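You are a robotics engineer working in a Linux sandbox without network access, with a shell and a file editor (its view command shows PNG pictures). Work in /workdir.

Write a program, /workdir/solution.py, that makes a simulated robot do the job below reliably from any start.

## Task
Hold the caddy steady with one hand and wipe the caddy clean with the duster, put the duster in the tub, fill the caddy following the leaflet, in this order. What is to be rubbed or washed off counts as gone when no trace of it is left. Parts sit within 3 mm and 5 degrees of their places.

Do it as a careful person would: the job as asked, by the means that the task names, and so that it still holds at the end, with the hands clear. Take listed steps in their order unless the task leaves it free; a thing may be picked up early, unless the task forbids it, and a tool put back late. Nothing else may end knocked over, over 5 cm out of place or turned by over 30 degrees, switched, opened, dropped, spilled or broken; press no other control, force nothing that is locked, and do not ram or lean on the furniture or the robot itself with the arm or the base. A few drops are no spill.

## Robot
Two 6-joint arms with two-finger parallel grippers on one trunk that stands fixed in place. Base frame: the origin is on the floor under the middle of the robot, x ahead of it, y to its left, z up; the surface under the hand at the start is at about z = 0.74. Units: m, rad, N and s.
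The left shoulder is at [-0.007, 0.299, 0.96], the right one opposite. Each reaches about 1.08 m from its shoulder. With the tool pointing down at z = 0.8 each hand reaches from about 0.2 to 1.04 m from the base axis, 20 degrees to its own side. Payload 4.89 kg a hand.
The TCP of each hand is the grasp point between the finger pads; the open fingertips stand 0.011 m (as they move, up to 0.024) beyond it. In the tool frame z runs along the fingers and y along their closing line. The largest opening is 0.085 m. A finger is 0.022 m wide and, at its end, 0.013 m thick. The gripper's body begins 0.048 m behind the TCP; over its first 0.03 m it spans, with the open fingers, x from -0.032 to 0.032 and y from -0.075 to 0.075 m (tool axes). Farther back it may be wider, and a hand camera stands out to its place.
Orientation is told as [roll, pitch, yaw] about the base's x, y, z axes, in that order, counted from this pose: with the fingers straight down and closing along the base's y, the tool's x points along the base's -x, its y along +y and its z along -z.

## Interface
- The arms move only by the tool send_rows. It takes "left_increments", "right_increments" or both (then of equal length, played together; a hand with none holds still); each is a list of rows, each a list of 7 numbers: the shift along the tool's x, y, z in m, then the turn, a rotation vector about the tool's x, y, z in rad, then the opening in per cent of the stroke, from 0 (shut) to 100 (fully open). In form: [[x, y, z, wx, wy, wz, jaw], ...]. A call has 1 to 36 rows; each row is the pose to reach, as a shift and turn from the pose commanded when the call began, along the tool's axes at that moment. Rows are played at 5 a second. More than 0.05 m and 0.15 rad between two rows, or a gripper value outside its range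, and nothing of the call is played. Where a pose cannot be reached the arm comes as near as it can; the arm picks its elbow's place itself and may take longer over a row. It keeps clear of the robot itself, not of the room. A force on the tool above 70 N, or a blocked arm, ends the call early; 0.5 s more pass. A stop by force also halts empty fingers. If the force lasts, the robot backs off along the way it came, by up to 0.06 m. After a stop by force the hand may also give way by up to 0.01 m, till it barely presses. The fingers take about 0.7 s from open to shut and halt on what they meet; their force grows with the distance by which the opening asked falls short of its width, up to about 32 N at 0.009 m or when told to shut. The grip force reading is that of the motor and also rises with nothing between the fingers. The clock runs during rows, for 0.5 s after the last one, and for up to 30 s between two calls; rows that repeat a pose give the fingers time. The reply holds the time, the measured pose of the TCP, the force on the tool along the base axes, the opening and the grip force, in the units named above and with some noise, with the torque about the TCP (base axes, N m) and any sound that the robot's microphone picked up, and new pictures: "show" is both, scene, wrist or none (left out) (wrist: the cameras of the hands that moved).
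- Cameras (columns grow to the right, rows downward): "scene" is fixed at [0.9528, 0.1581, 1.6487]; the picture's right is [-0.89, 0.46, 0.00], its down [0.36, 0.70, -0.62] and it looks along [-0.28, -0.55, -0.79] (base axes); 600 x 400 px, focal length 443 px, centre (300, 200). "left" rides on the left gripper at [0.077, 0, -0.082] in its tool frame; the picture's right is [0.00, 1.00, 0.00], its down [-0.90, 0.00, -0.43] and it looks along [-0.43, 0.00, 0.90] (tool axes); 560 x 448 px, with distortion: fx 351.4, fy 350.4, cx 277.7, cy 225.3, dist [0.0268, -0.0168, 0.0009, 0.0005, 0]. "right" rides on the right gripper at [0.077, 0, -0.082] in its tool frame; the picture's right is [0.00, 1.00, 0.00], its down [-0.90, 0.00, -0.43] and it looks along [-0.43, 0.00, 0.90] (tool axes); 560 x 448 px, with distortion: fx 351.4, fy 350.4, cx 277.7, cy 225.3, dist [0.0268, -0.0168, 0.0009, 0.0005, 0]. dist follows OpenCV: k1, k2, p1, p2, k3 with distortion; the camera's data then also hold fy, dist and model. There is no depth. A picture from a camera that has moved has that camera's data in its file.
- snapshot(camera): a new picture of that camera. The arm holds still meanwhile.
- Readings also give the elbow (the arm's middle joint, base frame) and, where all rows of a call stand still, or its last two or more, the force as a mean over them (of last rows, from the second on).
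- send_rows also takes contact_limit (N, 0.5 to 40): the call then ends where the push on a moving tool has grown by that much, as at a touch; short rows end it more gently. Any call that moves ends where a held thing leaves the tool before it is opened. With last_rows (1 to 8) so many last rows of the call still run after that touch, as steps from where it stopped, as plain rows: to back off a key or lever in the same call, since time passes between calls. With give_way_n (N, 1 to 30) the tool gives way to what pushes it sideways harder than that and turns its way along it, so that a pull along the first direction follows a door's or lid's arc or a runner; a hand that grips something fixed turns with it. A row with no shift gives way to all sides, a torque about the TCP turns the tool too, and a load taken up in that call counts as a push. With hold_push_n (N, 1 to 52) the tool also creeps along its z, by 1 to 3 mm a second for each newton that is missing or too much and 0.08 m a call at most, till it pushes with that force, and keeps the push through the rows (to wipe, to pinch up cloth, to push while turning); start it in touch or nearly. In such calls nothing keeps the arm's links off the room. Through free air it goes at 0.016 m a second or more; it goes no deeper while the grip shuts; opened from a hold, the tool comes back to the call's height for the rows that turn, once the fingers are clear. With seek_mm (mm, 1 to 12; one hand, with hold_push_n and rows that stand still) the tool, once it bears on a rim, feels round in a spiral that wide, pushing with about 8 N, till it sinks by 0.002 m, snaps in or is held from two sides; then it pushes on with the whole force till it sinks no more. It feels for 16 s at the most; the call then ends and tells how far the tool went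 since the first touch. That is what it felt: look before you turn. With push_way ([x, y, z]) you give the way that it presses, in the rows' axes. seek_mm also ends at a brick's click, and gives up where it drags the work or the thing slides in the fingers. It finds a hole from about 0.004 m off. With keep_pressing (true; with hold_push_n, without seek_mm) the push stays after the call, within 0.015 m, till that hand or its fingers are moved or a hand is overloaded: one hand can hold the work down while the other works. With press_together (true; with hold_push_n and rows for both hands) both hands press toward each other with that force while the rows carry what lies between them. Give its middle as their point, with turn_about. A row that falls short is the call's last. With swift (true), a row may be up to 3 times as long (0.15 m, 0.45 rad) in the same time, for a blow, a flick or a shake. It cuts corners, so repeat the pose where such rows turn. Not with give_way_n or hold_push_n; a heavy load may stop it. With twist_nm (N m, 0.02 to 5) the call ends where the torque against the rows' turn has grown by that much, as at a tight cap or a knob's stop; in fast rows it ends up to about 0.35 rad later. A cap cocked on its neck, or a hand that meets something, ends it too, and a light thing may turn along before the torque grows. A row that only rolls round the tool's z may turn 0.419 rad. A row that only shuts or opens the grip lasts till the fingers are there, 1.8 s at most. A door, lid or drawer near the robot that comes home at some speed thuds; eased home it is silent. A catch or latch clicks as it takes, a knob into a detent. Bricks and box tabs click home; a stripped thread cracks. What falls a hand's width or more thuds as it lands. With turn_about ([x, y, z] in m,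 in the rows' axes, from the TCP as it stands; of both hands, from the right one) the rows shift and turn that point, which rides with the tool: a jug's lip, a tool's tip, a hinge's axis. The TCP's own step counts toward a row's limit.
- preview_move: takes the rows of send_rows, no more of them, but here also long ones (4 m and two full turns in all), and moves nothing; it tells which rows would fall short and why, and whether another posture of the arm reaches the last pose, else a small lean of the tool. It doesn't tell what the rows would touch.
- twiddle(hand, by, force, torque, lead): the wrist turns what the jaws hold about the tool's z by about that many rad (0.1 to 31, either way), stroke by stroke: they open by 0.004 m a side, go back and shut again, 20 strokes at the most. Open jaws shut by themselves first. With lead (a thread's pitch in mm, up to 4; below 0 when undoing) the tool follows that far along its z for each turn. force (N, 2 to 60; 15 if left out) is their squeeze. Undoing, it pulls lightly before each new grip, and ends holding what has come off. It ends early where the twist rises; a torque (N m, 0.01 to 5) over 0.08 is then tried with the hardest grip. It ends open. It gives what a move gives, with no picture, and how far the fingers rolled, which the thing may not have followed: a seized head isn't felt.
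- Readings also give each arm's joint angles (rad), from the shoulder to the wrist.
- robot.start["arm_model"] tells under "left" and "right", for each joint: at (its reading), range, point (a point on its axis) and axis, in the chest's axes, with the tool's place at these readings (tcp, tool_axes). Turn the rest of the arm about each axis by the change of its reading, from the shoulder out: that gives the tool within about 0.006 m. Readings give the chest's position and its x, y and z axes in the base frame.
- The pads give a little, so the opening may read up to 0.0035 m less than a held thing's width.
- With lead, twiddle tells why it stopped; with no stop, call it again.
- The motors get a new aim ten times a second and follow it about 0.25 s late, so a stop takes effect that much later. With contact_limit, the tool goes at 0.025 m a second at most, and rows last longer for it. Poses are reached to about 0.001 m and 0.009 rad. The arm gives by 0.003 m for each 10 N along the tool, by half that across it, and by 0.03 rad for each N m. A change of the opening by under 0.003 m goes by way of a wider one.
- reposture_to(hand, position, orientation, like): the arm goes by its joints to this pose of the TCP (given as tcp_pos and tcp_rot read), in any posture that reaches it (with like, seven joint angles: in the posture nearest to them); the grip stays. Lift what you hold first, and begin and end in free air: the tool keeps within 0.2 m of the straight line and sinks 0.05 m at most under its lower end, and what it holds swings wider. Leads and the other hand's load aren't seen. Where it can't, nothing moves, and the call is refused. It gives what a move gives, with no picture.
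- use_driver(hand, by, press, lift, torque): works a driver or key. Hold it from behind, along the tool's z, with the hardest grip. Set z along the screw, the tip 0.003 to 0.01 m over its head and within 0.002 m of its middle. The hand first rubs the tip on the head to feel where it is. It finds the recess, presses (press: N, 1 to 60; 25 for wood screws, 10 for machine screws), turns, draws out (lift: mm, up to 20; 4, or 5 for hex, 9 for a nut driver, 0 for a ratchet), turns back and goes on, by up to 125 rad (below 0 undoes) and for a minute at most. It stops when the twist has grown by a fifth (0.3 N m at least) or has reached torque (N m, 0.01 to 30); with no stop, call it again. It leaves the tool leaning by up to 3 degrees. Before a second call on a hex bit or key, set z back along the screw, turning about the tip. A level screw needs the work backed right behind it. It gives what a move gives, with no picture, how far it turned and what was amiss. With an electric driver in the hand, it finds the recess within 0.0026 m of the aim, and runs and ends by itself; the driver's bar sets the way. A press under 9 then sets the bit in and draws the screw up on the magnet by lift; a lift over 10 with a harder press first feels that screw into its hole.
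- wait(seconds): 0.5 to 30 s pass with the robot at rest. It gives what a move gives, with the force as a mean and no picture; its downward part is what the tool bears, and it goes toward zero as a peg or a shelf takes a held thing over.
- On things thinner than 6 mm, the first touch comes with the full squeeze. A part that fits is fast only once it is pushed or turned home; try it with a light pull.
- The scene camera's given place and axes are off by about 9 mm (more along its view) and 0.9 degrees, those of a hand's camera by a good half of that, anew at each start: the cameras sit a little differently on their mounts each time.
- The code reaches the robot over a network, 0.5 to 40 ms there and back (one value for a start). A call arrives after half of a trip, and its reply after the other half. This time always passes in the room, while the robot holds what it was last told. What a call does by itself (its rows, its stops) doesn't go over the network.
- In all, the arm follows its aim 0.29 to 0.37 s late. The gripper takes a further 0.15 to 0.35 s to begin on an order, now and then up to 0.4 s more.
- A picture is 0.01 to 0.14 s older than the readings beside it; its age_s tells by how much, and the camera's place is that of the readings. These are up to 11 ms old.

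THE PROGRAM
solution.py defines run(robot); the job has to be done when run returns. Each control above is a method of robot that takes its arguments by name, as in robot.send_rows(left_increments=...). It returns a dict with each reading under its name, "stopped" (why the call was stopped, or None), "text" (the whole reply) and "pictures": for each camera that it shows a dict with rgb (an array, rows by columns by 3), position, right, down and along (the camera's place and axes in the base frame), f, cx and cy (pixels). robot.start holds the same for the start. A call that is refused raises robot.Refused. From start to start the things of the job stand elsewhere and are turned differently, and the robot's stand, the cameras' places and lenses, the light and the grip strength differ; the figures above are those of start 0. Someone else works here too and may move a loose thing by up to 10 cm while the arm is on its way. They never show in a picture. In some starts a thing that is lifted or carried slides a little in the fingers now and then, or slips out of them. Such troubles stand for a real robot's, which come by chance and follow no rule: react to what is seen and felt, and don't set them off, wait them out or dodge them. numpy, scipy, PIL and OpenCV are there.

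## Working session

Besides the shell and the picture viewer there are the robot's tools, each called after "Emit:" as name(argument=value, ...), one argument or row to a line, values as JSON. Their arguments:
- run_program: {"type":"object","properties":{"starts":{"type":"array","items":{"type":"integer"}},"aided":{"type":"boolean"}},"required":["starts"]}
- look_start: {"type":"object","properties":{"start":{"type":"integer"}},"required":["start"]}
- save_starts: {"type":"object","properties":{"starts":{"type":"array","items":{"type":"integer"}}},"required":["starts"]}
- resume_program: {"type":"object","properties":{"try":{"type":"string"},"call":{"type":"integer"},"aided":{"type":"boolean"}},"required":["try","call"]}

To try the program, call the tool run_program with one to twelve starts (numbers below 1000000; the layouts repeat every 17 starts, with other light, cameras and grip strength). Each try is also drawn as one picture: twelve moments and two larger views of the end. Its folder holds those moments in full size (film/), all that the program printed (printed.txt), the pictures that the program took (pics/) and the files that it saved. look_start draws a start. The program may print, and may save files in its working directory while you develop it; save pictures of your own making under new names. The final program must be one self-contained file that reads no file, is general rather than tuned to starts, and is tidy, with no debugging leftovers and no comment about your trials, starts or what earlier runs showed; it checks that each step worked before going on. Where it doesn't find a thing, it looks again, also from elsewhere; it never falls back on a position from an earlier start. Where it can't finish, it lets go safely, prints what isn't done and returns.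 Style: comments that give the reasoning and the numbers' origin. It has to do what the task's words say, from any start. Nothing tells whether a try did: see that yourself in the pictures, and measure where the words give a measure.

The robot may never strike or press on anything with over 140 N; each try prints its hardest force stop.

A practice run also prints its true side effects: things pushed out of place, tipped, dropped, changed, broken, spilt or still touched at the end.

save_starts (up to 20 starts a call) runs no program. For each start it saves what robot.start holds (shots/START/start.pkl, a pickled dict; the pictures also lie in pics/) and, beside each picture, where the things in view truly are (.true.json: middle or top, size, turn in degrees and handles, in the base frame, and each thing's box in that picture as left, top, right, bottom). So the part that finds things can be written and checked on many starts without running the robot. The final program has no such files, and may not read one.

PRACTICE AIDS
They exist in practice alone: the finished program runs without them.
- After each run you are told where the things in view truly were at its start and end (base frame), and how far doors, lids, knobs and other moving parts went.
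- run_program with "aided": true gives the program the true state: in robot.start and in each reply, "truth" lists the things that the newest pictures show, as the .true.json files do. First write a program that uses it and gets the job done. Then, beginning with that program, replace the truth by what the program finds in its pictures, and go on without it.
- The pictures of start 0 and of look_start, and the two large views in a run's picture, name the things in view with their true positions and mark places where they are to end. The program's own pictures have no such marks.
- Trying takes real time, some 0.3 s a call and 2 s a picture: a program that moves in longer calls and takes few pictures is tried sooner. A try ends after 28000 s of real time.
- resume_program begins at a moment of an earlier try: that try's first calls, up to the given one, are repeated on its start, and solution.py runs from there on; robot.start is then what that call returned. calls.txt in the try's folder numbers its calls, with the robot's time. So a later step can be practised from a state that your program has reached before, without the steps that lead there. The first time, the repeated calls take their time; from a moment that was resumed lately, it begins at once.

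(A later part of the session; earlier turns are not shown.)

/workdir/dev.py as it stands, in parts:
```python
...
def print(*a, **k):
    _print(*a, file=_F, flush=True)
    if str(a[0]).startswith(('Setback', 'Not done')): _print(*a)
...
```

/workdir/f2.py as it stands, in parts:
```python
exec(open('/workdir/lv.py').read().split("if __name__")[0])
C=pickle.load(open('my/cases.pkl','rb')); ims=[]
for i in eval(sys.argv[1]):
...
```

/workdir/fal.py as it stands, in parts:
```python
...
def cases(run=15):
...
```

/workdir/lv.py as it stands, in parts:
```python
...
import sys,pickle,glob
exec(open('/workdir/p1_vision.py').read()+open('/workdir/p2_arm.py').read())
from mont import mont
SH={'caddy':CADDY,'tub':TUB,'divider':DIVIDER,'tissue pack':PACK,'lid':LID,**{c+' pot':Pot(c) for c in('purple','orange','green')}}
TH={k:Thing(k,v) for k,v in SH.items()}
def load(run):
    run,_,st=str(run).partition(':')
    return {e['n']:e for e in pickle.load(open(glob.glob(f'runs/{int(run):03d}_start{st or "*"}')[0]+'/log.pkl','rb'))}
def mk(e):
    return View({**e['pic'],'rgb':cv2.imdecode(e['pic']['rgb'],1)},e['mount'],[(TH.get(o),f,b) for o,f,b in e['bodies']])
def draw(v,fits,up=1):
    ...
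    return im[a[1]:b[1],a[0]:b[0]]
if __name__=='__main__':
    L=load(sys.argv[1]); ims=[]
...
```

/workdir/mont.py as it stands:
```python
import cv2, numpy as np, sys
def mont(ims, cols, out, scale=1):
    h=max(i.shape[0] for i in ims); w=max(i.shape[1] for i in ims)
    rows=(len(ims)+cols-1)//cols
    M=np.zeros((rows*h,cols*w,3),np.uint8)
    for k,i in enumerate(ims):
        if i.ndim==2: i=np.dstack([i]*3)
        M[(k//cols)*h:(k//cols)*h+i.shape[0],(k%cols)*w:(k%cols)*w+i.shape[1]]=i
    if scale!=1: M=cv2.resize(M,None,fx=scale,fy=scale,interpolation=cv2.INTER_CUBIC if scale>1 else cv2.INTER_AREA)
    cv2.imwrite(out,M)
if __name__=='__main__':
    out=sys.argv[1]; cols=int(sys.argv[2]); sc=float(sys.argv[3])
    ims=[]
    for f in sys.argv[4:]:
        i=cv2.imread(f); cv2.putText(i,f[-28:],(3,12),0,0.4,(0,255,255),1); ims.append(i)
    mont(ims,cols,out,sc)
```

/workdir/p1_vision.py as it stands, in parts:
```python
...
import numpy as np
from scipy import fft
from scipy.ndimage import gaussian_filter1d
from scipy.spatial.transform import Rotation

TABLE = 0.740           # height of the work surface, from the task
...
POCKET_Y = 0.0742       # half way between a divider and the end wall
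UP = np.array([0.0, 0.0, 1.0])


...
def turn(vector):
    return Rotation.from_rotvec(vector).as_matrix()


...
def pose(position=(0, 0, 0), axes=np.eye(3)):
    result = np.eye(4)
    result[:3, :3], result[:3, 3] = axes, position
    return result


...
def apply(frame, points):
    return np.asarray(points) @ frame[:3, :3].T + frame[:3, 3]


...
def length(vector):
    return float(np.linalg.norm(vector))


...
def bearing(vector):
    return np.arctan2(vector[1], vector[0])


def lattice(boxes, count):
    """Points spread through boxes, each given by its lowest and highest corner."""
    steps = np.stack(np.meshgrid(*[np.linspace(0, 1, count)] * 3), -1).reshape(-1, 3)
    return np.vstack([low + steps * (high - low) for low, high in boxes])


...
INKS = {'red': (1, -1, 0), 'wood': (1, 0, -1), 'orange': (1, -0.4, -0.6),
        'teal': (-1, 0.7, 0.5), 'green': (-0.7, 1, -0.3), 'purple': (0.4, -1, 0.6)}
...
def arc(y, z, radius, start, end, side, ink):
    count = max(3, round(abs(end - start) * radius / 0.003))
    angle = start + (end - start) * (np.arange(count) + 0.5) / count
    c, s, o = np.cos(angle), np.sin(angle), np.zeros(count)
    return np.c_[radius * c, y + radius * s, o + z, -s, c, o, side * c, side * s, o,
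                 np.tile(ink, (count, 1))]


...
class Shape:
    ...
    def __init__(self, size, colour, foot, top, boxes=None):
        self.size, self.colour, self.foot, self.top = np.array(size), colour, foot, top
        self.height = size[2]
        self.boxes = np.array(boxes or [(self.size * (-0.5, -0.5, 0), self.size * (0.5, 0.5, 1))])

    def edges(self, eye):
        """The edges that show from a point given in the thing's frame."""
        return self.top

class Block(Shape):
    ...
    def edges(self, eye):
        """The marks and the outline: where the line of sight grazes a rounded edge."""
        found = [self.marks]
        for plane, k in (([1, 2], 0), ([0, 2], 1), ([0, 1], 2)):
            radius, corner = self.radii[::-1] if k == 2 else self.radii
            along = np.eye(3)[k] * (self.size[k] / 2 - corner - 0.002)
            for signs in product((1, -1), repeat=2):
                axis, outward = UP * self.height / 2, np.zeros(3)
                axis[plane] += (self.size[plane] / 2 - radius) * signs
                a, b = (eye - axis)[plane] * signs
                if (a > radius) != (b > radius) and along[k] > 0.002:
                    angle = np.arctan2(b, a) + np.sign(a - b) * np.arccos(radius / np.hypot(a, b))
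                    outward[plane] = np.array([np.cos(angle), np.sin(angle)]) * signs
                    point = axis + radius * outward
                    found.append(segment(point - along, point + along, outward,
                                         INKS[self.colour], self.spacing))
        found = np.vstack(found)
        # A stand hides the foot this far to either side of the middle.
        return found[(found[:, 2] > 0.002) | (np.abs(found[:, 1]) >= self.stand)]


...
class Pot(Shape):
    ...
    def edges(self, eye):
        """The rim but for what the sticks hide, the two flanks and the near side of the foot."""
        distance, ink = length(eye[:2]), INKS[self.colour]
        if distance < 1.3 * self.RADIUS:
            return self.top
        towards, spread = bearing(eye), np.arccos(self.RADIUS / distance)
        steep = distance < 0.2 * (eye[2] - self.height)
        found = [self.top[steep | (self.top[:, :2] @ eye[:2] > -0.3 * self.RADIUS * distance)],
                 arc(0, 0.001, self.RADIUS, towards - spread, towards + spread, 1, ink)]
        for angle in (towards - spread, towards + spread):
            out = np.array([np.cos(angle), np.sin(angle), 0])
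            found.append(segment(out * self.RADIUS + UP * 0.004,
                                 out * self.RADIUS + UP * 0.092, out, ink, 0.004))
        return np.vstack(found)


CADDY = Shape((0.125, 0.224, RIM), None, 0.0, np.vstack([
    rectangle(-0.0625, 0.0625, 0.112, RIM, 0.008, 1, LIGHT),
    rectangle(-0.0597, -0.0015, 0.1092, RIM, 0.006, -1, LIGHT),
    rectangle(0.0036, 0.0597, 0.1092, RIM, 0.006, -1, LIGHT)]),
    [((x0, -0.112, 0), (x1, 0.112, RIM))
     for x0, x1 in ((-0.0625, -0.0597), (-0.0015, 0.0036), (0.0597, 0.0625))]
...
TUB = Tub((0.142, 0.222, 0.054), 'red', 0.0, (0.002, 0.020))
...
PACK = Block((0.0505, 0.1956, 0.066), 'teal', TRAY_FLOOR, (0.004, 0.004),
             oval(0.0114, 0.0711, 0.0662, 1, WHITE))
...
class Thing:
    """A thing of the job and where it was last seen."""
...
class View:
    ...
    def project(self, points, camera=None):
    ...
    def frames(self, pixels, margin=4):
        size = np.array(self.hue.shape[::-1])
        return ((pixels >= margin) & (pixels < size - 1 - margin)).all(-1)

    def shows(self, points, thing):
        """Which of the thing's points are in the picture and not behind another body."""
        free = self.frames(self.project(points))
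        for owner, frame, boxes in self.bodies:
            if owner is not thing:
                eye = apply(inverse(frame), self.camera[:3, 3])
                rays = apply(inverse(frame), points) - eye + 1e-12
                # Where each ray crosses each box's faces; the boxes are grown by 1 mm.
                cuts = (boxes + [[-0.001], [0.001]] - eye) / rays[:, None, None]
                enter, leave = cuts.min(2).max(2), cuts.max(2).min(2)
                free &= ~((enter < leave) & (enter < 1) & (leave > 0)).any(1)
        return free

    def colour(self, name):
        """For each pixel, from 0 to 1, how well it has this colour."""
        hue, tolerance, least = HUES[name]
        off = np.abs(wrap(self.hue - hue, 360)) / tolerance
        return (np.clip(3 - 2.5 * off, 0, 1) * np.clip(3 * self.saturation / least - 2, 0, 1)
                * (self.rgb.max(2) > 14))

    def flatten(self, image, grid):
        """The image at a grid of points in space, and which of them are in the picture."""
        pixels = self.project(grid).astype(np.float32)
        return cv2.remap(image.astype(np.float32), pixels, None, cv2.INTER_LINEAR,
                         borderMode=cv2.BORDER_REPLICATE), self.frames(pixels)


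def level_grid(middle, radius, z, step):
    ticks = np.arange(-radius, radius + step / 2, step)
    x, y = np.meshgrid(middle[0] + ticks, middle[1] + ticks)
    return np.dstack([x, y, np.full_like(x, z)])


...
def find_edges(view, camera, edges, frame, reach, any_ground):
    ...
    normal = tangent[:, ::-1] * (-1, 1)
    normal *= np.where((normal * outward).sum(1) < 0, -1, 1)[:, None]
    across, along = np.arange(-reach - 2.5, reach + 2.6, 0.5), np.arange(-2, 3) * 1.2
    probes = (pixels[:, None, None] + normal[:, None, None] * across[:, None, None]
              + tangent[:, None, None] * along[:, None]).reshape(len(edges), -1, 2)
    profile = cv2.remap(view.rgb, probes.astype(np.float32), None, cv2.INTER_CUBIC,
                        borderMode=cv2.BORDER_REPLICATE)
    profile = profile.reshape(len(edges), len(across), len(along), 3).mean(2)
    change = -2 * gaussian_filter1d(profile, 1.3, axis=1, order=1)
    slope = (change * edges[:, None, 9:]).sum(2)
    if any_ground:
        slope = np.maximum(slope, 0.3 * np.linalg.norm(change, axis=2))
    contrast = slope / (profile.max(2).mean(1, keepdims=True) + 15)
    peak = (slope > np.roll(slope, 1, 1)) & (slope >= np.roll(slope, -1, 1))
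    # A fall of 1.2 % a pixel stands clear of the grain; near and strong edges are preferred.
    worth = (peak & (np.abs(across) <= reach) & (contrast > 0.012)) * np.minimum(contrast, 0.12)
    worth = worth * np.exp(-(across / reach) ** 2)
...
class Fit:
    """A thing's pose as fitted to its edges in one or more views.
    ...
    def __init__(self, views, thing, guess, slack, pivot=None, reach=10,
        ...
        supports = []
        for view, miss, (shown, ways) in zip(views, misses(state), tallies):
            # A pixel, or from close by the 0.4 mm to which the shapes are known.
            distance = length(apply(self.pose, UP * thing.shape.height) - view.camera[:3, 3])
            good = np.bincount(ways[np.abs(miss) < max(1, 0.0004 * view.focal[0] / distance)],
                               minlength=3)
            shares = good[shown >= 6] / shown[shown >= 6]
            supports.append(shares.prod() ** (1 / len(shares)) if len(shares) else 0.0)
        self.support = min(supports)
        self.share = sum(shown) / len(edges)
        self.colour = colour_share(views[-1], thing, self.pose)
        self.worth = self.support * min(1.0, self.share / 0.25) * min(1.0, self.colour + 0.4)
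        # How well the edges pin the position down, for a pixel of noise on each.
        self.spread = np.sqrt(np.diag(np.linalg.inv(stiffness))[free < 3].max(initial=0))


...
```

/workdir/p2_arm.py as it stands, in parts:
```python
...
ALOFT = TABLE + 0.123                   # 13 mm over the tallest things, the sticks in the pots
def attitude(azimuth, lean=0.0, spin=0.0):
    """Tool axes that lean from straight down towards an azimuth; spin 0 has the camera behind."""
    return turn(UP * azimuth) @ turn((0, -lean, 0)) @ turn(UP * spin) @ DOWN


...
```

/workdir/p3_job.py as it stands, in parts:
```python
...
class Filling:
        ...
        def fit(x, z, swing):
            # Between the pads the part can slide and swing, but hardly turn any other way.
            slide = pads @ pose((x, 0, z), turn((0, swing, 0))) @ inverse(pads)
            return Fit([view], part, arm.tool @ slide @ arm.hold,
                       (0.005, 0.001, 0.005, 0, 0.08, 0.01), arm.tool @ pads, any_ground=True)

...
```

View /workdir/my/a.png

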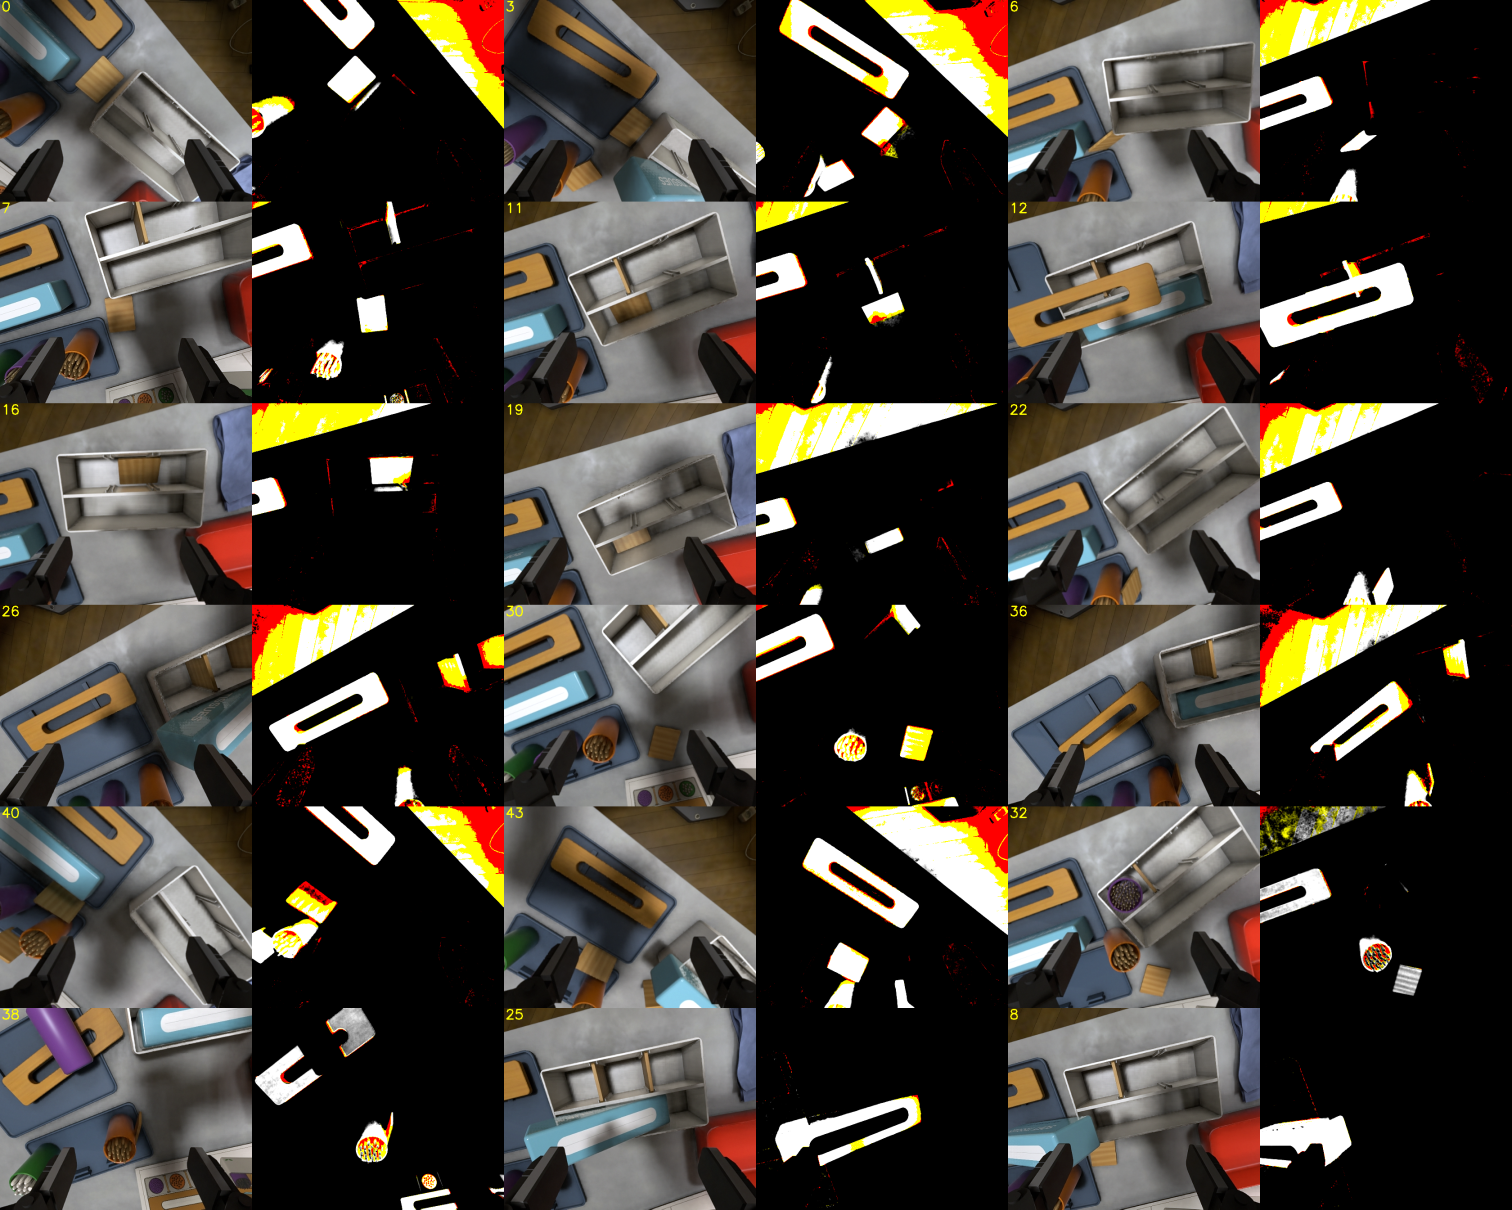

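```bash
cd /workdir && cp p1_vision.py my/p1_old.py && cp p2_arm.py my/p2_old.py && cp p3_job.py my/p3_old.py && python3 - <<'EOF'
s=open('p1_vision.py').read()
s=s.replace('''        self.boxes = np.array(boxes or [(self.size * (-0.5, -0.5, 0), self.size * (0.5, 0.5, 1))])
''','''        self.boxes = np.array(boxes or [(self.size * (-0.5, -0.5, 0), self.size * (0.5, 0.5, 1))])
        self.corners = np.minimum(lattice(self.boxes, 2), self.size)
        self.middle = UP * self.height / 2
        self.upturned = pose(2 * self.middle, turn((0, np.pi, 0)))
''')
s=s.replace('''        found = [self.marks]
        for plane''','''        found = [self.marks[self.marks[:, 2] < eye[2]]]
        for plane''')
s=s.replace('''        """The rim but for what the sticks hide, the two flanks and the near side of the foot."""
        distance, ink = length(eye[:2]), INKS[self.colour]
        if distance < 1.3 * self.RADIUS:
            return self.top
        towards, spread = bearing(eye), np.arccos(self.RADIUS / distance)
        steep = distance < 0.2 * (eye[2] - self.height)
        found = [self.top[steep | (self.top[:, :2] @ eye[:2] > -0.3 * self.RADIUS * distance)],
                 arc(0, 0.001, self.RADIUS, towards - spread, towards + spread, 1, ink)]
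''','''        """The rim but for what the sticks hide, the two flanks and the foot's outline."""
        distance, ink = length(eye[:2]), INKS[self.colour]
        if distance < 1.3 * self.RADIUS:
            return self.top
        towards, spread = bearing(eye), np.arccos(self.RADIUS / distance)
        steep = distance < 0.2 * (eye[2] - self.height)
        rim = steep | (self.top[:, :2] @ eye[:2] > -0.3 * self.RADIUS * distance)
        rim &= (eye[2] > self.height + 0.15 * distance) | (
            (self.top[:, :2] @ eye[:2] > 0.2 * self.RADIUS * distance)
            & ((self.top[:, :3] * self.top[:, 6:9]).sum(1) > 0))
        foot = (-spread, spread) if eye[2] > 0 else (spread, 2 * np.pi - spread)
        found = [self.top[rim], arc(0, 0.001, self.RADIUS, *(towards + np.array(foot)), 1, ink)]
''')
s=s.replace('''    def shows(self, points, thing):
        """Which of the thing's points are in the picture and not behind another body."""
        free = self.frames(self.project(points))
        for owner, frame, boxes in self.bodies:
            if owner is not thing:
''','''    def shows(self, points, *ignored):
        """Which points are in the picture and behind no body but the things to be ignored."""
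        free = self.frames(self.project(points))
        for owner, frame, boxes in self.bodies:
            if owner not in ignored:
''')
s+='''

def patches(view, thing, middle, radius):
    """A grid on the table, and on it the outlines of what may be the thing, in any attitude.

    Patches of its colour count unless they are far too large, like the wooden floor,
    or lie on a known thing that is of a like colour or holds wooden sticks.
    """
    grid = level_grid(middle, radius, TABLE, PATCH_STEP)
    flat, seen = view.flatten(view.colour(thing.shape.colour), grid)
    mask = (flat > 0.5) & seen
    if thing.shape.colour in ('wood', 'orange'):
        unlike = [owner for owner, _, _ in view.bodies
                  if owner and owner.shape in (CADDY, TUB, PACK)]
        mask[mask] = view.shows(grid[mask], thing, *unlike)
    mask = cv2.morphologyEx(mask.astype(np.uint8), cv2.MORPH_OPEN, np.ones((2, 2), np.uint8))
    outlines = map(cv2.convexHull, cv2.findContours(mask, cv2.RETR_EXTERNAL, 1)[0])
    largest = 4 * np.sort(thing.shape.size)[1:].prod()
    return grid, [outline for outline in outlines
                  if 0.0003 < cv2.contourArea(outline) * PATCH_STEP ** 2 < largest]


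def silhouette_poses(views, thing, middle):
    """Poses near a point whose silhouettes cover the thing's patches best, the best first.

    Random poses are scored in all views, and the best of them climb on by random steps.
    """
    shape, random, maps = thing.shape, np.random.default_rng(0), []
    for view in views:
        grid, outlines = patches(view, thing, middle, 0.12 + shape.size.max() / 2)
        # Another colour speaks against the thing, but hardly where it could be hidden.
        worth = np.where(view.shows(grid.reshape(-1, 3), thing), -1, -0.1).reshape(grid.shape[:2])
        maps.append((view.camera[:3, 3], cv2.drawContours(worth, outlines, -1, 1, cv2.FILLED)))

    def score(centres, turns):
        corners = (shape.corners - shape.middle) @ turns.transpose(0, 2, 1)
        centres[:, 2] = np.clip(centres[:, 2] + corners[..., 2].min(1), TABLE,
                                TABLE + 0.11) - corners[..., 2].min(1)
        totals = np.zeros(len(centres))
        for eye, worth in maps:
            rays = corners + centres[:, None] - eye
            spots = eye + rays * (TABLE - eye[2]) / np.minimum(rays[..., 2:], -0.02)
            for i, cells in enumerate(16 * (spots - grid[0, 0])[..., :2] / PATCH_STEP):
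                mask = cv2.fillConvexPoly(np.zeros(worth.shape, np.uint8),
                                          cv2.convexHull(cells.astype(np.int32)), 1, shift=4)
                totals[i] += cv2.mean(worth, mask)[0] * cv2.countNonZero(mask)
        return totals

    centres = middle + random.normal(0, 0.025, (1500, 3))
    turns = Rotation.from_quat(random.normal(size=(1500, 4))).as_matrix()
    totals = score(centres, turns)
    for count, size in zip(np.geomspace(300, 12, 90).astype(int), np.geomspace(0.015, 0.001, 90)):
        best = np.argsort(-totals)[:count]
        centres, turns, totals = centres[best], turns[best], totals[best]
        moved = centres + random.normal(0, size / 2, (count, 3))
        turned = turn(random.normal(0, 15 * size, (count, 3))) @ turns
        new = score(moved, turned)
        better = new > totals
        centres[better], turns[better], totals[better] = moved[better], turned[better], new[better]
    return [pose(centres[i], turns[i]) @ pose(-shape.middle) for i in np.argsort(-totals)
            if totals[i] > 0]


def top_up(views, thing, frame):
    """The pose or its upturned twin: a top shows sticks or an oval, an underside is plain."""
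    shape, vote = thing.shape, 0.0
    face = lattice([(shape.size * (-0.3, -0.3, 1), shape.size * (0.3, 0.3, 1))], 7)
    for view, (sign, twin) in product(views, ((1, frame), (-1, frame @ shape.upturned))):
        points = apply(twin, face)
        sight = view.camera[:3, 3] - points.mean(0)
        u, v = view.project(points[view.shows(points, thing)]).round().astype(int).T
        if len(u) > len(face) / 2:
            busy = min(np.log(view.rgb[v, u, 0] + 8).std(), 0.24) - 0.12
            vote += sign * busy * max(0, twin[:3, 2] @ sight / length(sight) - 0.1)
    return frame if vote + 0.001 * frame[2, 2] > 0 else frame @ shape.upturned


def any_attitude(views, thing, middle):
    """The best fit of a thing that may lie or lean in any way, or None."""
    fits = []
    for frame in silhouette_poses(views, thing, middle)[:8]:
        frame = top_up(views, thing, frame)
        fits.append(Fit(views, thing, frame, (0.005,) * 3 + (0.1,) * 3,
                        frame @ pose(thing.shape.middle), reach=6, any_ground=True))
    return max(fits, key=lambda fit: fit.support, default=None)
'''
s=s.replace("UP = np.array([0.0, 0.0, 1.0])\n","PATCH_STEP = 0.002\nUP = np.array([0.0, 0.0, 1.0])\n")
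s=s.replace("        self.support = min(supports)\n","        self.support = min(supports); self.supports = supports\n")
open('p1_vision.py','w').write(s)
EOF
cat > f3.py <<'EOF'
exec(open('/workdir/lv.py').read().split("if __name__")[0])
import time
from multiprocessing import Pool
C=pickle.load(open('my/cases.pkl','rb'))
def one(i):
    c=C[i]
    if not c['truth']: return
    th=Thing(c['name'],SH[c['name']]); vs=[mk(e) for e in c['es']]; T=np.array(c['truth']['centre'])
    vs=[v for v in vs if v.shows(T[None],*TH.values())[0]]
    if len(vs)<2: return
    t=time.time(); mid=np.array([*T[:2]+np.random.default_rng(i).normal(0,0.012,2),TABLE+0.03])
    S=silhouette_poses(vs,th,mid); f=any_attitude(vs,th,mid)
    if f is None: print(i,c['name'],'none'); return
    cen=lambda P:(1000*(apply(P,th.shape.middle)-T)).round().astype(int); tilt=lambda P:round(np.degrees(np.arccos(P[2,2])))
    print(i,c['name'],len(vs),'sil',cen(S[0]),tilt(S[0]),'fit',cen(f.pose),tilt(f.pose),'true',c['truth']['tilt'],np.round(f.supports,2),'%.1f %.1fs'%(1000*f.spread,(time.time()-t)/2),flush=True)
    ims=[]
    for v in (vs+vs)[:3]:
        im=draw(v,[(c['name'],f.pose,(0,255,0))]); p=v.project(T)
        cv2.circle(im,tuple(v.project(apply(f.pose,UP*th.shape.height)).astype(int).tolist()),4,(0,0,255),-1)
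        im=cv2.copyMakeBorder(im,400,400,400,400,cv2.BORDER_CONSTANT); u,w=np.clip(p+400,100,[1260,1148]).astype(int)
        cr=im[w-100:w+100,u-100:u+100].copy(); cv2.putText(cr,str(i),(3,14),0,0.5,(0,255,255),1); ims.append(cr)
    return i,ims
if __name__=='__main__':
    cv2.setNumThreads(1)
    R=[r for r in Pool(4).map(one,eval(sys.argv[1]),1) if r]
    pickle.dump(dict(R),open('my/f3.pkl','wb'))
EOF
nproc; OMP_NUM_THREADS=1 python3 f3.py 'range(46)' | sort -n
```

```text
2
0 divider 3 sil [2 2 3] 92 fit [-2  0  1] 88 true 90 [1. 1. 1.] 0.3 9.1s
1 divider 3 sil [0 1 0] 90 fit [-1  0  2] 89 true 90 [1.   0.95 1.  ] 0.4 8.9s
2 tissue pack 3 sil [-2  2 -1] 31 fit [-1  0  0] 31 true 31 [0.97 1.   0.94] 0.1 14.9s
3 lid 3 sil [1 1 0] 169 fit [ 0 -1  0] 0 true 0 [0.92 0.99 0.98] 0.1 16.8s
6 divider 3 sil [2 2 2] 102 fit [0 0 0] 80 true 100 [1.   1.   0.97] 0.2 9.3s
7 divider 3 sil [2 2 4] 89 fit [0 0 1] 90 true 90 [1. 1. 1.] 0.2 10.6s
8 tissue pack 3 sil [ 2 -1  0] 29 fit [1 1 1] 28 true 28 [0.44 0.68 1.  ] 0.2 15.0s
9 purple pot 3 sil [ 9  0 -4] 11 fit [ 7  0 -5] 8 true 0 [0.7  0.58 0.6 ] 0.2 9.3s
10 green pot 3 sil [ 6  2 -1] 89 fit [4 1 0] 91 true 90 [0.61 0.75 0.76] 0.2 8.7s
11 divider 3 sil [2 3 5] 84 fit [1 1 1] 90 true 90 [1. 1. 1.] 4.9 8.3s
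12 lid 3 sil [1 5 2] 179 fit [0 0 0] 2 true 2 [0.99 0.94 0.98] 0.1 13.9s
13 purple pot 3 sil [  7   2 -11] 172 fit [ 1  1 -4] 0 true 0 [0.77 0.9  0.88] 0.2 8.2s
14 green pot 3 sil [ 3  0 -8] 2 fit [ 1  0 -4] 0 true 0 [0.94 0.92 0.92] 0.2 7.5s
16 divider 3 sil [-1  1  6] 88 fit [ 0 -1  0] 90 true 90 [0.98 1.   1.  ] 0.3 7.4s
18 green pot 2 sil [-1  3 -2] 88 fit [-3  3  0] 91 true 90 [0.77 0.82] 0.6 5.4s
19 divider 3 sil [  1 -10  45] 59 fit [ -4 -11  46] 115 true 90 [0.23 0.31 0.23] 0.9 7.1s
20 tissue pack 3 sil [ 2  1 -1] 1 fit [1 1 0] 0 true 0 [0.97 0.8  0.8 ] 0.1 13.9s
21 green pot 3 sil [-1  1 -1] 92 fit [-3 -1  0] 92 true 90 [0.82 0.76 0.76] 0.2 8.4s
22 divider 3 sil [2 3 1] 23 fit [1 1 0] 24 true 156 [0.99 1.   1.  ] 0.5 7.6s
23 tissue pack 2 sil [3 0 2] 151 fit [1 0 0] 27 true 27 [1.   0.82] 0.2 9.7s
25 tissue pack 3 sil [ 1  2 -1] 153 fit [ 1 -1  0] 29 true 29 [0.96 0.85 0.94] 0.1 14.5s
26 lid 3 sil [-101   -2   56] 57 fit [-98   5  66] 24 true 0 [0.11 0.26 0.24] 0.4 16.2s
27 purple pot 3 sil [ 4  0 -8] 4 fit [ 0 -1 -4] 0 true 0 [0.98 0.86 0.98] 0.2 8.4s
28 orange pot 3 sil [ 6 -1 -6] 8 fit [ 3  1 -4] 4 true 0 [0.57 0.66 0.57] 0.2 9.3s
29 green pot 3 sil [ 2  1 -8] 3 fit [ 0  0 -4] 0 true 0 [0.98 0.98 0.91] 0.2 7.9s
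30 divider 3 sil [2 2 1] 90 fit [ 1 -1  1] 90 true 90 [0.98 1.   0.98] 0.3 7.8s
31 tissue pack 3 sil [ 3 -3  3] 2 fit [ 1 -1  1] 0 true 0 [0.95 0.77 0.91] 0.2 12.3s
32 orange pot 3 sil [ 2  8 -7] 4 fit [ 2  7 -6] 7 true 18 [0.35 0.53 0.59] 0.3 8.0s
34 tissue pack 2 sil [3 0 0] 153 fit [ 0  0 -1] 27 true 27 [1.   0.87] 0.2 8.6s
36 lid 3 sil [-136    7   64] 154 fit [ 0  0 -1] 7 true 8 [0.83 0.83 1.  ] 0.1 14.2s
37 purple pot 3 sil [ 5  1 -1] 88 fit [4 0 0] 90 true 90 [0.92 0.69 0.95] 0.2 8.3s
38 orange pot 3 sil [ 8  8 -3] 163 fit [ 7  7 -4] 13 true 0 [0.42 0.42 0.41] 0.3 8.2s
39 green pot 3 sil [-1 -1  0] 90 fit [-2 -4 -1] 90 true 90 [0.77 0.93 0.83] 0.2 7.4s
40 divider 3 sil [3 3 1] 91 fit [1 0 1] 90 true 90 [0.94 0.91 0.87] 0.4 8.5s
41 divider 2 sil [2 4 3] 89 fit [1 1 2] 90 true 90 [0.89 0.98] 0.6 6.1s
42 tissue pack 3 sil [ 0 -1 -1] 5 fit [0 0 0] 0 true 0 [0.95 0.82 0.79] 0.1 10.4s
43 lid 3 sil [ 2  1 -1] 179 fit [1 0 0] 0 true 0 [0.85 0.94 0.72] 0.2 12.8s
```

```bash
cd /workdir && cat > f4.py <<'EOF'
import pickle,sys
from mont import mont
R=pickle.load(open('my/f3.pkl','rb')); mont([im for i in eval(sys.argv[1]) if i in R for im in R[i]],6,'my/a.png',1.1)
EOF
python3 f4.py '[9,10,18,19,21,26,28,32,38,39,8,37]'
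```

```text
(no output)
```

View /workdir/my/a.png

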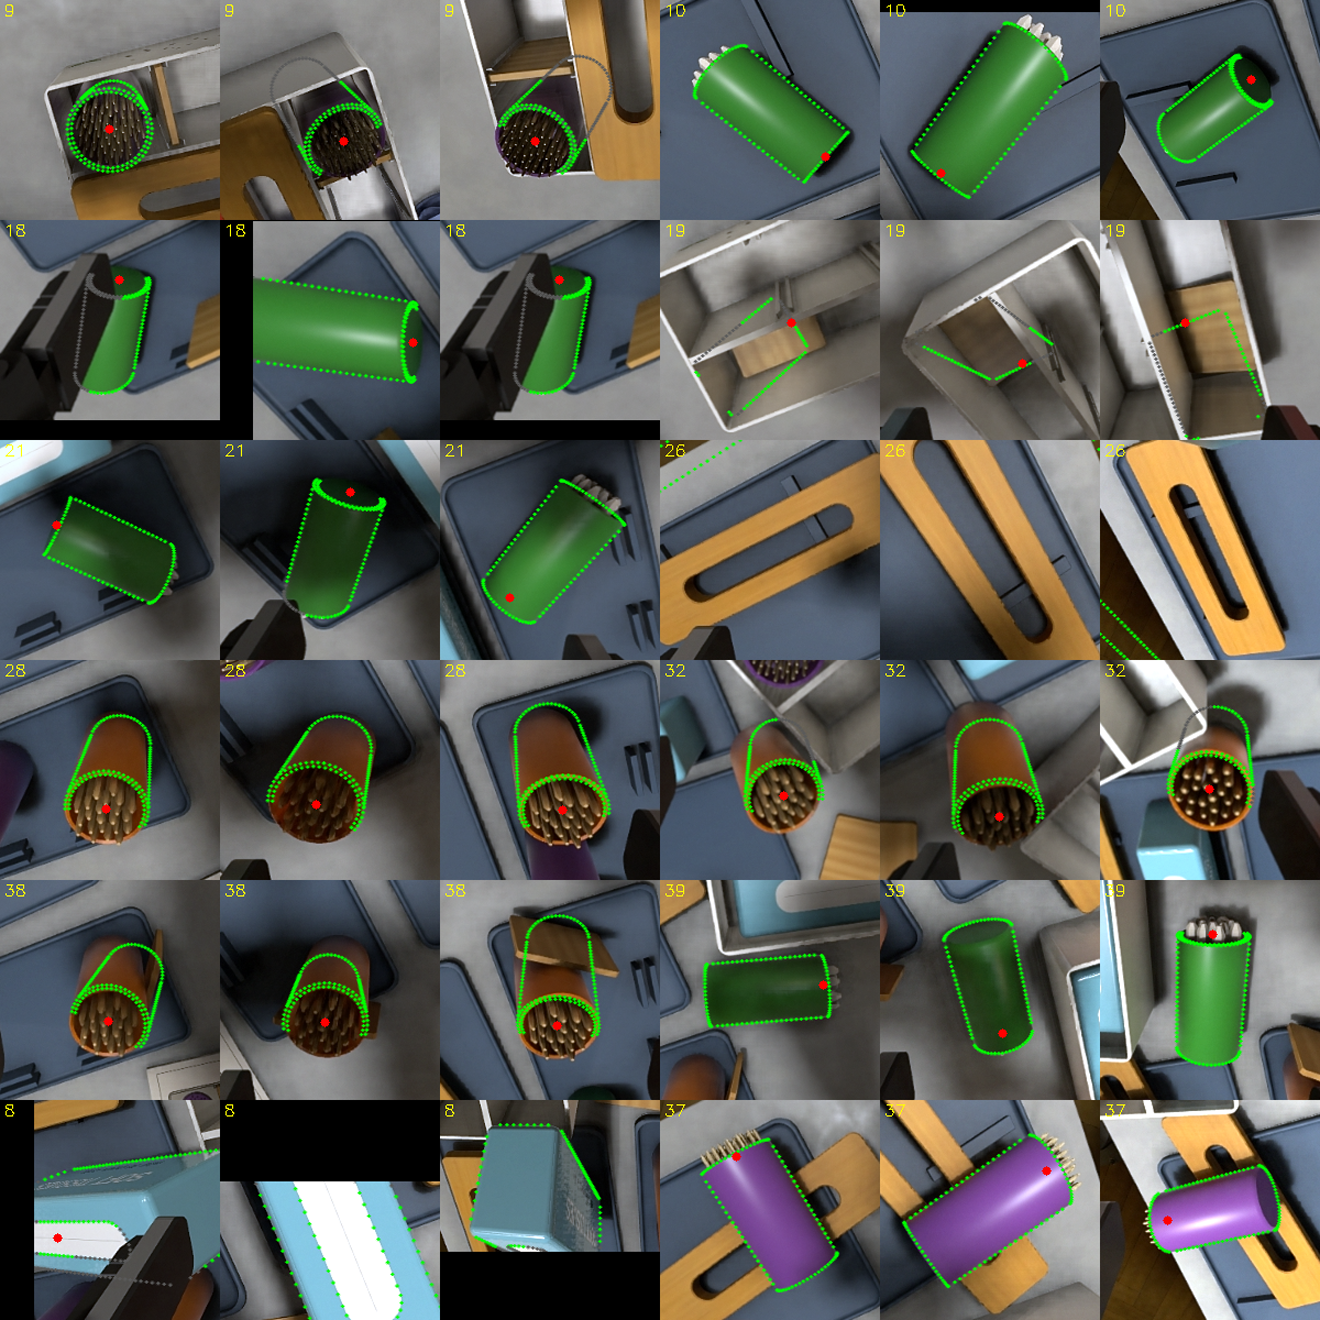

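```bash
cd /workdir && python3 - <<'EOF'
s=open('p1_vision.py').read()
i=s.index('def patches(')
s=s[:i]+'''def patches(view, thing, middle, radius):
    """A grid on the table, and on it the outlines of the patches that have the thing's colour.

    Wood and orange also show on other parts, and on the floor, which runs out of view.
    """
    grid = level_grid(middle, radius, TABLE, PATCH_STEP)
    flat, seen = view.flatten(view.colour(thing.shape.colour), grid)
    mask = (flat > 0.3) & seen
    if thing.shape.colour in ('wood', 'orange'):
        unlike = [owner for owner, _, _ in view.bodies
                  if owner and owner.shape in (CADDY, TUB, PACK)]
        mask[mask] = view.shows(grid[mask], thing, *unlike)
        mask = ndimage.binary_opening(mask, np.ones((2, 2)))
        mask &= ~ndimage.binary_propagation(mask & ~ndimage.binary_erosion(seen), mask=mask)
    contours, _ = cv2.findContours(mask.astype(np.uint8), cv2.RETR_EXTERNAL, cv2.CHAIN_APPROX_SIMPLE)
    return grid, [cv2.convexHull(contour) for contour in contours
                  if cv2.contourArea(contour) * PATCH_STEP ** 2 > 0.0002]


def silhouette_poses(views, thing, middle):
    """Poses near a point whose silhouettes cover the thing's patches best, the best first.

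    Random poses are scored in all views, and ever fewer of the best climb on by random steps.
    """
    shape, random, maps = thing.shape, np.random.default_rng(0), []
    for view in views:
        grid, outlines = patches(view, thing, middle, 0.12 + shape.size.max() / 2)
        # Another colour speaks against the thing, but hardly where it could be hidden.
        worth = np.where(view.shows(grid.reshape(-1, 3), thing), -1, -0.1).reshape(grid.shape[:2])
        for outline in outlines:
            cv2.fillConvexPoly(worth, outline, 1)
        maps.append((view.camera[:3, 3], worth))

    def score(centres, turns):
        corners = (shape.corners - shape.middle) @ turns.transpose(0, 2, 1)
        lowest = corners[..., 2].min(1)
        centres[:, 2] = np.clip(centres[:, 2], TABLE - lowest, ALOFT - lowest)
        totals = np.zeros(len(centres))
        for eye, worth in maps:
            rays = corners + centres[:, None] - eye
            spots = eye + rays * (TABLE - eye[2]) / np.minimum(rays[..., 2:], -0.02)
            for i, cells in enumerate((spots - grid[0, 0])[..., :2] / PATCH_STEP):
                outline = cv2.convexHull(cells.round().astype(np.int32))
                mask = cv2.fillConvexPoly(np.zeros(worth.shape, np.uint8), outline, 1)
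                totals[i] += worth[mask > 0].sum()
        return totals

    centres = middle + random.normal(0, 0.025, (1500, 3))
    turns = Rotation.from_quat(random.normal(size=(1500, 4))).as_matrix()
    totals = score(centres, turns)
    for count, step in np.geomspace((300, 0.008), (16, 0.0006), 90):
        best = np.argsort(-totals)[:round(count)]
        centres, turns, totals = centres[best], turns[best], totals[best]
        moved = centres + random.normal(0, step, centres.shape)
        turned = turn(random.normal(0, 30 * step, centres.shape)) @ turns
        new = score(moved, turned)
        better = new > totals
        centres[better], turns[better], totals[better] = moved[better], turned[better], new[better]
    return [pose(centres[i], turns[i]) @ pose(-shape.middle) for i in np.argsort(-totals)
            if totals[i] > 0]


def top_up(views, thing, frame):
    """The pose or its upturned twin: a top shows sticks or an oval, an underside is plain."""
    shape, vote = thing.shape, 0.001 * frame[2, 2]
    face = lattice([(shape.size * (-0.25, -0.25, 1), shape.size * (0.25, 0.25, 1))], 7)
    for view, (sign, twin) in product(views, ((1, frame), (-1, frame @ shape.upturned))):
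        points = apply(twin, face)
        sight = view.camera[:3, 3] - points.mean(0)
        u, v = view.project(points[view.shows(points, thing)]).round().astype(int).T
        if len(u) > len(face) / 2:
            colours = view.rgb[v, u] + 10
            busy = length(colours.std(0)) / length(colours.mean(0))
            if DBG and twin[:3, 2] @ sight > 0: DBG.append((sign, round(twin[:3, 2] @ sight / length(sight), 2), round(busy, 2), round(float(view.colour(shape.colour)[v, u].mean()), 2)))
            vote += sign * (min(busy, 0.2) - 0.1) * max(0, twin[:3, 2] @ sight / length(sight) - 0.15)
    return frame if vote > 0 else frame @ shape.upturned


def any_attitude(views, thing, middle):
    """The pose of a thing that may lie or lean in any way, if most views bear it out."""
    fits = []
    for frame in silhouette_poses(views, thing, middle)[::3]:
        for reach in (6, 10):
            frame = top_up(views, thing, frame)
            fits.append(Fit(views, thing, frame, (0.005,) * 3 + (0.1,) * 3,
                            frame @ pose(thing.shape.middle), reach, any_ground=True))
            frame = fits[-1].pose
    return max(fits, key=lambda fit: np.mean(fit.supports), default=None)
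DBG = []
'''
s=s.replace("from scipy import fft\nfrom scipy.ndimage import gaussian_filter1d\n","from scipy import fft, ndimage\n").replace("-2 * gaussian_filter1d","-2 * ndimage.gaussian_filter1d")
open('p1_vision.py','w').write(s)
s=open('f3.py').read()
s=s.replace("    cen=","    DBG[:]=[0]; top_up(vs,th,f.pose); D=[(a,float(b),float(c),d) for a,b,c,d in DBG[1:]] if 'pot' in c['name'] or 'pack' in c['name'] else ''; DBG[:]=[]\n    cen=").replace(",flush=True)",",D,flush=True)").replace('Pool(4)','Pool(2)')
open('f3.py','w').write(s)
EOF
OMP_NUM_THREADS=1 python3 f3.py 'range(46)' | sort -n
```

```text
0 divider 3 sil [-1 -1  2] 91 fit [-2  0  1] 88 true 90 [1. 1. 1.] 0.3 4.5s 
1 divider 3 sil [-1 -1  1] 88 fit [-1  0  2] 88 true 90 [1.   0.95 1.  ] 0.4 4.3s 
2 tissue pack 3 sil [-3  0  0] 33 fit [-1  0  0] 31 true 31 [0.97 1.   0.94] 0.1 6.8s [(1, 0.76, 0.35, 0.29), (1, 0.63, 0.15, 0.29), (1, 0.95, 0.19, 0.28)]
3 lid none
6 divider 3 sil [0 0 0] 96 fit [0 0 0] 80 true 100 [1.   1.   0.98] 0.2 5.0s 
7 divider 3 sil [-1  0  2] 92 fit [0 0 1] 90 true 90 [1. 1. 1.] 0.2 4.4s 
8 tissue pack 3 sil [ 1  1 -3] 30 fit [ 1 -1  0] 28 true 28 [0.47 0.65 0.96] 0.2 7.6s [(1, 0.34, 0.14, 0.21)]
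9 purple pot 3 sil [ 7  0 -4] 11 fit [ 0  0 -4] 0 true 0 [0.97 0.87 0.78] 0.2 5.0s [(1, 0.95, 0.45, 0.0), (1, 0.82, 0.43, 0.0), (1, 0.82, 0.53, 0.0)]
10 green pot 3 sil [ 5  2 -2] 88 fit [4 1 0] 91 true 90 [0.92 0.69 0.93] 0.2 4.2s [(-1, 0.04, 0.24, 1.0), (-1, 0.51, 0.11, 1.0)]
11 divider 3 sil [0 1 6] 96 fit [0 0 1] 90 true 90 [1. 1. 1.] 0.6 4.3s 
12 lid 3 sil [32 50 -3] 85 fit [24 47 -3] 88 true 2 [0.26 0.37 0.24] 0.3 7.8s 
13 purple pot 3 sil [  6   0 -12] 174 fit [ 1  0 -4] 0 true 0 [0.79 0.94 0.86] 0.2 4.5s [(1, 0.85, 0.38, 0.0), (1, 0.9, 0.36, 0.0), (1, 0.76, 0.41, 0.0)]
14 green pot 3 sil [ 2 -1 -6] 2 fit [ 1  0 -4] 0 true 0 [0.96 0.93 0.91] 0.2 4.3s [(1, 0.9, 0.29, 0.04), (1, 0.91, 0.52, 0.02), (1, 0.79, 0.31, 0.0)]
16 divider 3 sil [-1 -1 10] 92 fit [ 0 -1  0] 91 true 90 [0.98 1.   1.  ] 0.3 4.4s 
18 green pot 2 sil [-2  2 -3] 91 fit [-4  3  1] 93 true 90 [0.95 0.9 ] 0.4 3.3s [(-1, 0.31, 0.13, 1.0)]
19 divider 3 sil [ -1 -11  46] 121 fit [  4 -12  49] 59 true 90 [0.71 0.   0.44] 2.2 4.7s 
20 tissue pack 3 sil [-1  0  2] 3 fit [1 1 0] 0 true 0 [0.98 0.8  0.81] 0.1 7.7s [(1, 0.86, 0.36, 0.27), (1, 0.96, 0.36, 0.29), (1, 0.75, 0.15, 0.29)]
21 green pot 3 sil [-3 -1 -2] 91 fit [-3 -1  0] 92 true 90 [0.79 0.74 0.77] 0.2 4.6s [(1, 0.08, 0.22, 0.89), (1, 0.36, 0.11, 1.0), (-1, 0.11, 0.53, 0.07)]
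22 divider none
23 tissue pack 2 sil [ 1 -1  4] 29 fit [1 0 0] 27 true 27 [1.   0.82] 0.2 5.3s [(1, 0.91, 0.16, 0.27), (1, 0.23, 0.11, 0.29)]
25 tissue pack 3 sil [ 0  1 -2] 29 fit [ 1 -1  0] 29 true 29 [0.96 0.85 0.94] 0.1 7.0s [(1, 0.89, 0.26, 0.29), (1, 0.48, 0.31, 0.29), (1, 0.95, 0.16, 0.29)]
26 lid 3 sil [ 0 -1 -1] 174 fit [ 1 -1  0] 0 true 0 [0.9  0.99 0.91] 0.1 7.3s 
27 purple pot 3 sil [ 0 -1 -8] 2 fit [ 0 -1 -4] 0 true 0 [0.98 0.84 0.98] 0.2 4.0s [(1, 0.79, 0.28, 0.0), (1, 0.83, 0.35, 0.0), (1, 0.74, 0.32, 0.0)]
28 orange pot 3 sil [ 4 -1 -6] 6 fit [ 0  0 -4] 0 true 0 [0.97 0.94 0.97] 0.2 4.6s [(1, 0.81, 0.29, 0.72), (1, 0.84, 0.26, 0.95), (1, 0.77, 0.39, 0.8)]
29 green pot 3 sil [ 1 -1 -6] 179 fit [ 0  0 -4] 0 true 0 [0.98 0.98 0.91] 0.2 4.2s [(1, 0.89, 0.34, 0.03), (1, 0.91, 0.59, 0.03), (1, 0.76, 0.34, 0.01)]
30 divider 3 sil [-1 -1  3] 89 fit [ 0 -1  1] 90 true 90 [1. 1. 1.] 0.3 5.3s 
31 tissue pack 3 sil [ 1 -2  6] 175 fit [ 1 -1  1] 0 true 0 [0.95 0.74 0.91] 0.2 6.1s [(1, 0.88, 0.33, 0.28), (1, 0.98, 0.35, 0.29), (1, 0.75, 0.15, 0.29)]
32 orange pot 3 sil [ 0  5 -7] 175 fit [ 1 -2 -4] 18 true 18 [0.92 0.84 0.91] 0.2 4.2s [(1, 0.88, 0.45, 0.47), (1, 0.71, 0.43, 0.61), (1, 0.95, 0.68, 0.67)]
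34 tissue pack 2 sil [-1  5 -6] 94 fit [ 0  0 -1] 27 true 27 [1.   0.86] 0.2 4.1s [(1, 0.92, 0.16, 0.28), (1, 0.18, 0.14, 0.29)]
36 lid 3 sil [0 2 4] 172 fit [ 0  0 -1] 8 true 8 [0.83 0.83 1.  ] 0.1 7.1s 
37 purple pot 3 sil [5 0 0] 92 fit [4 0 0] 90 true 90 [0.93 0.69 0.95] 0.2 4.8s [(-1, 0.34, 0.04, 1.0)]
38 orange pot 3 sil [ 5  6 -4] 14 fit [ 1  5 -4] 5 true 0 [0.41 0.65 0.56] 0.2 4.0s [(1, 0.83, 0.31, 0.88), (1, 0.89, 0.32, 0.92), (1, 0.73, 0.51, 0.73)]
39 green pot 3 sil [-2 -4  2] 91 fit [-2 -4 -1] 90 true 90 [0.77 0.93 0.84] 0.3 4.0s [(-1, 0.34, 0.07, 1.0), (1, 0.27, 0.51, 0.0)]
40 divider 3 sil [ 0 16 23] 166 fit [-1 17 28] 13 true 90 [0.63 0.6  0.38] 0.3 3.6s 
41 divider 2 sil [0 1 0] 89 fit [1 1 2] 90 true 90 [0.89 0.98] 0.6 2.5s 
42 tissue pack 3 sil [ 0 -1 -1] 177 fit [0 0 0] 0 true 0 [0.95 0.85 0.79] 0.1 6.2s [(1, 0.96, 0.41, 0.29), (1, 0.77, 0.15, 0.25), (1, 0.65, 0.21, 0.3)]
43 lid 3 sil [-1 -3  2] 12 fit [1 0 0] 0 true 0 [0.86 0.93 0.73] 0.1 6.8s 
```

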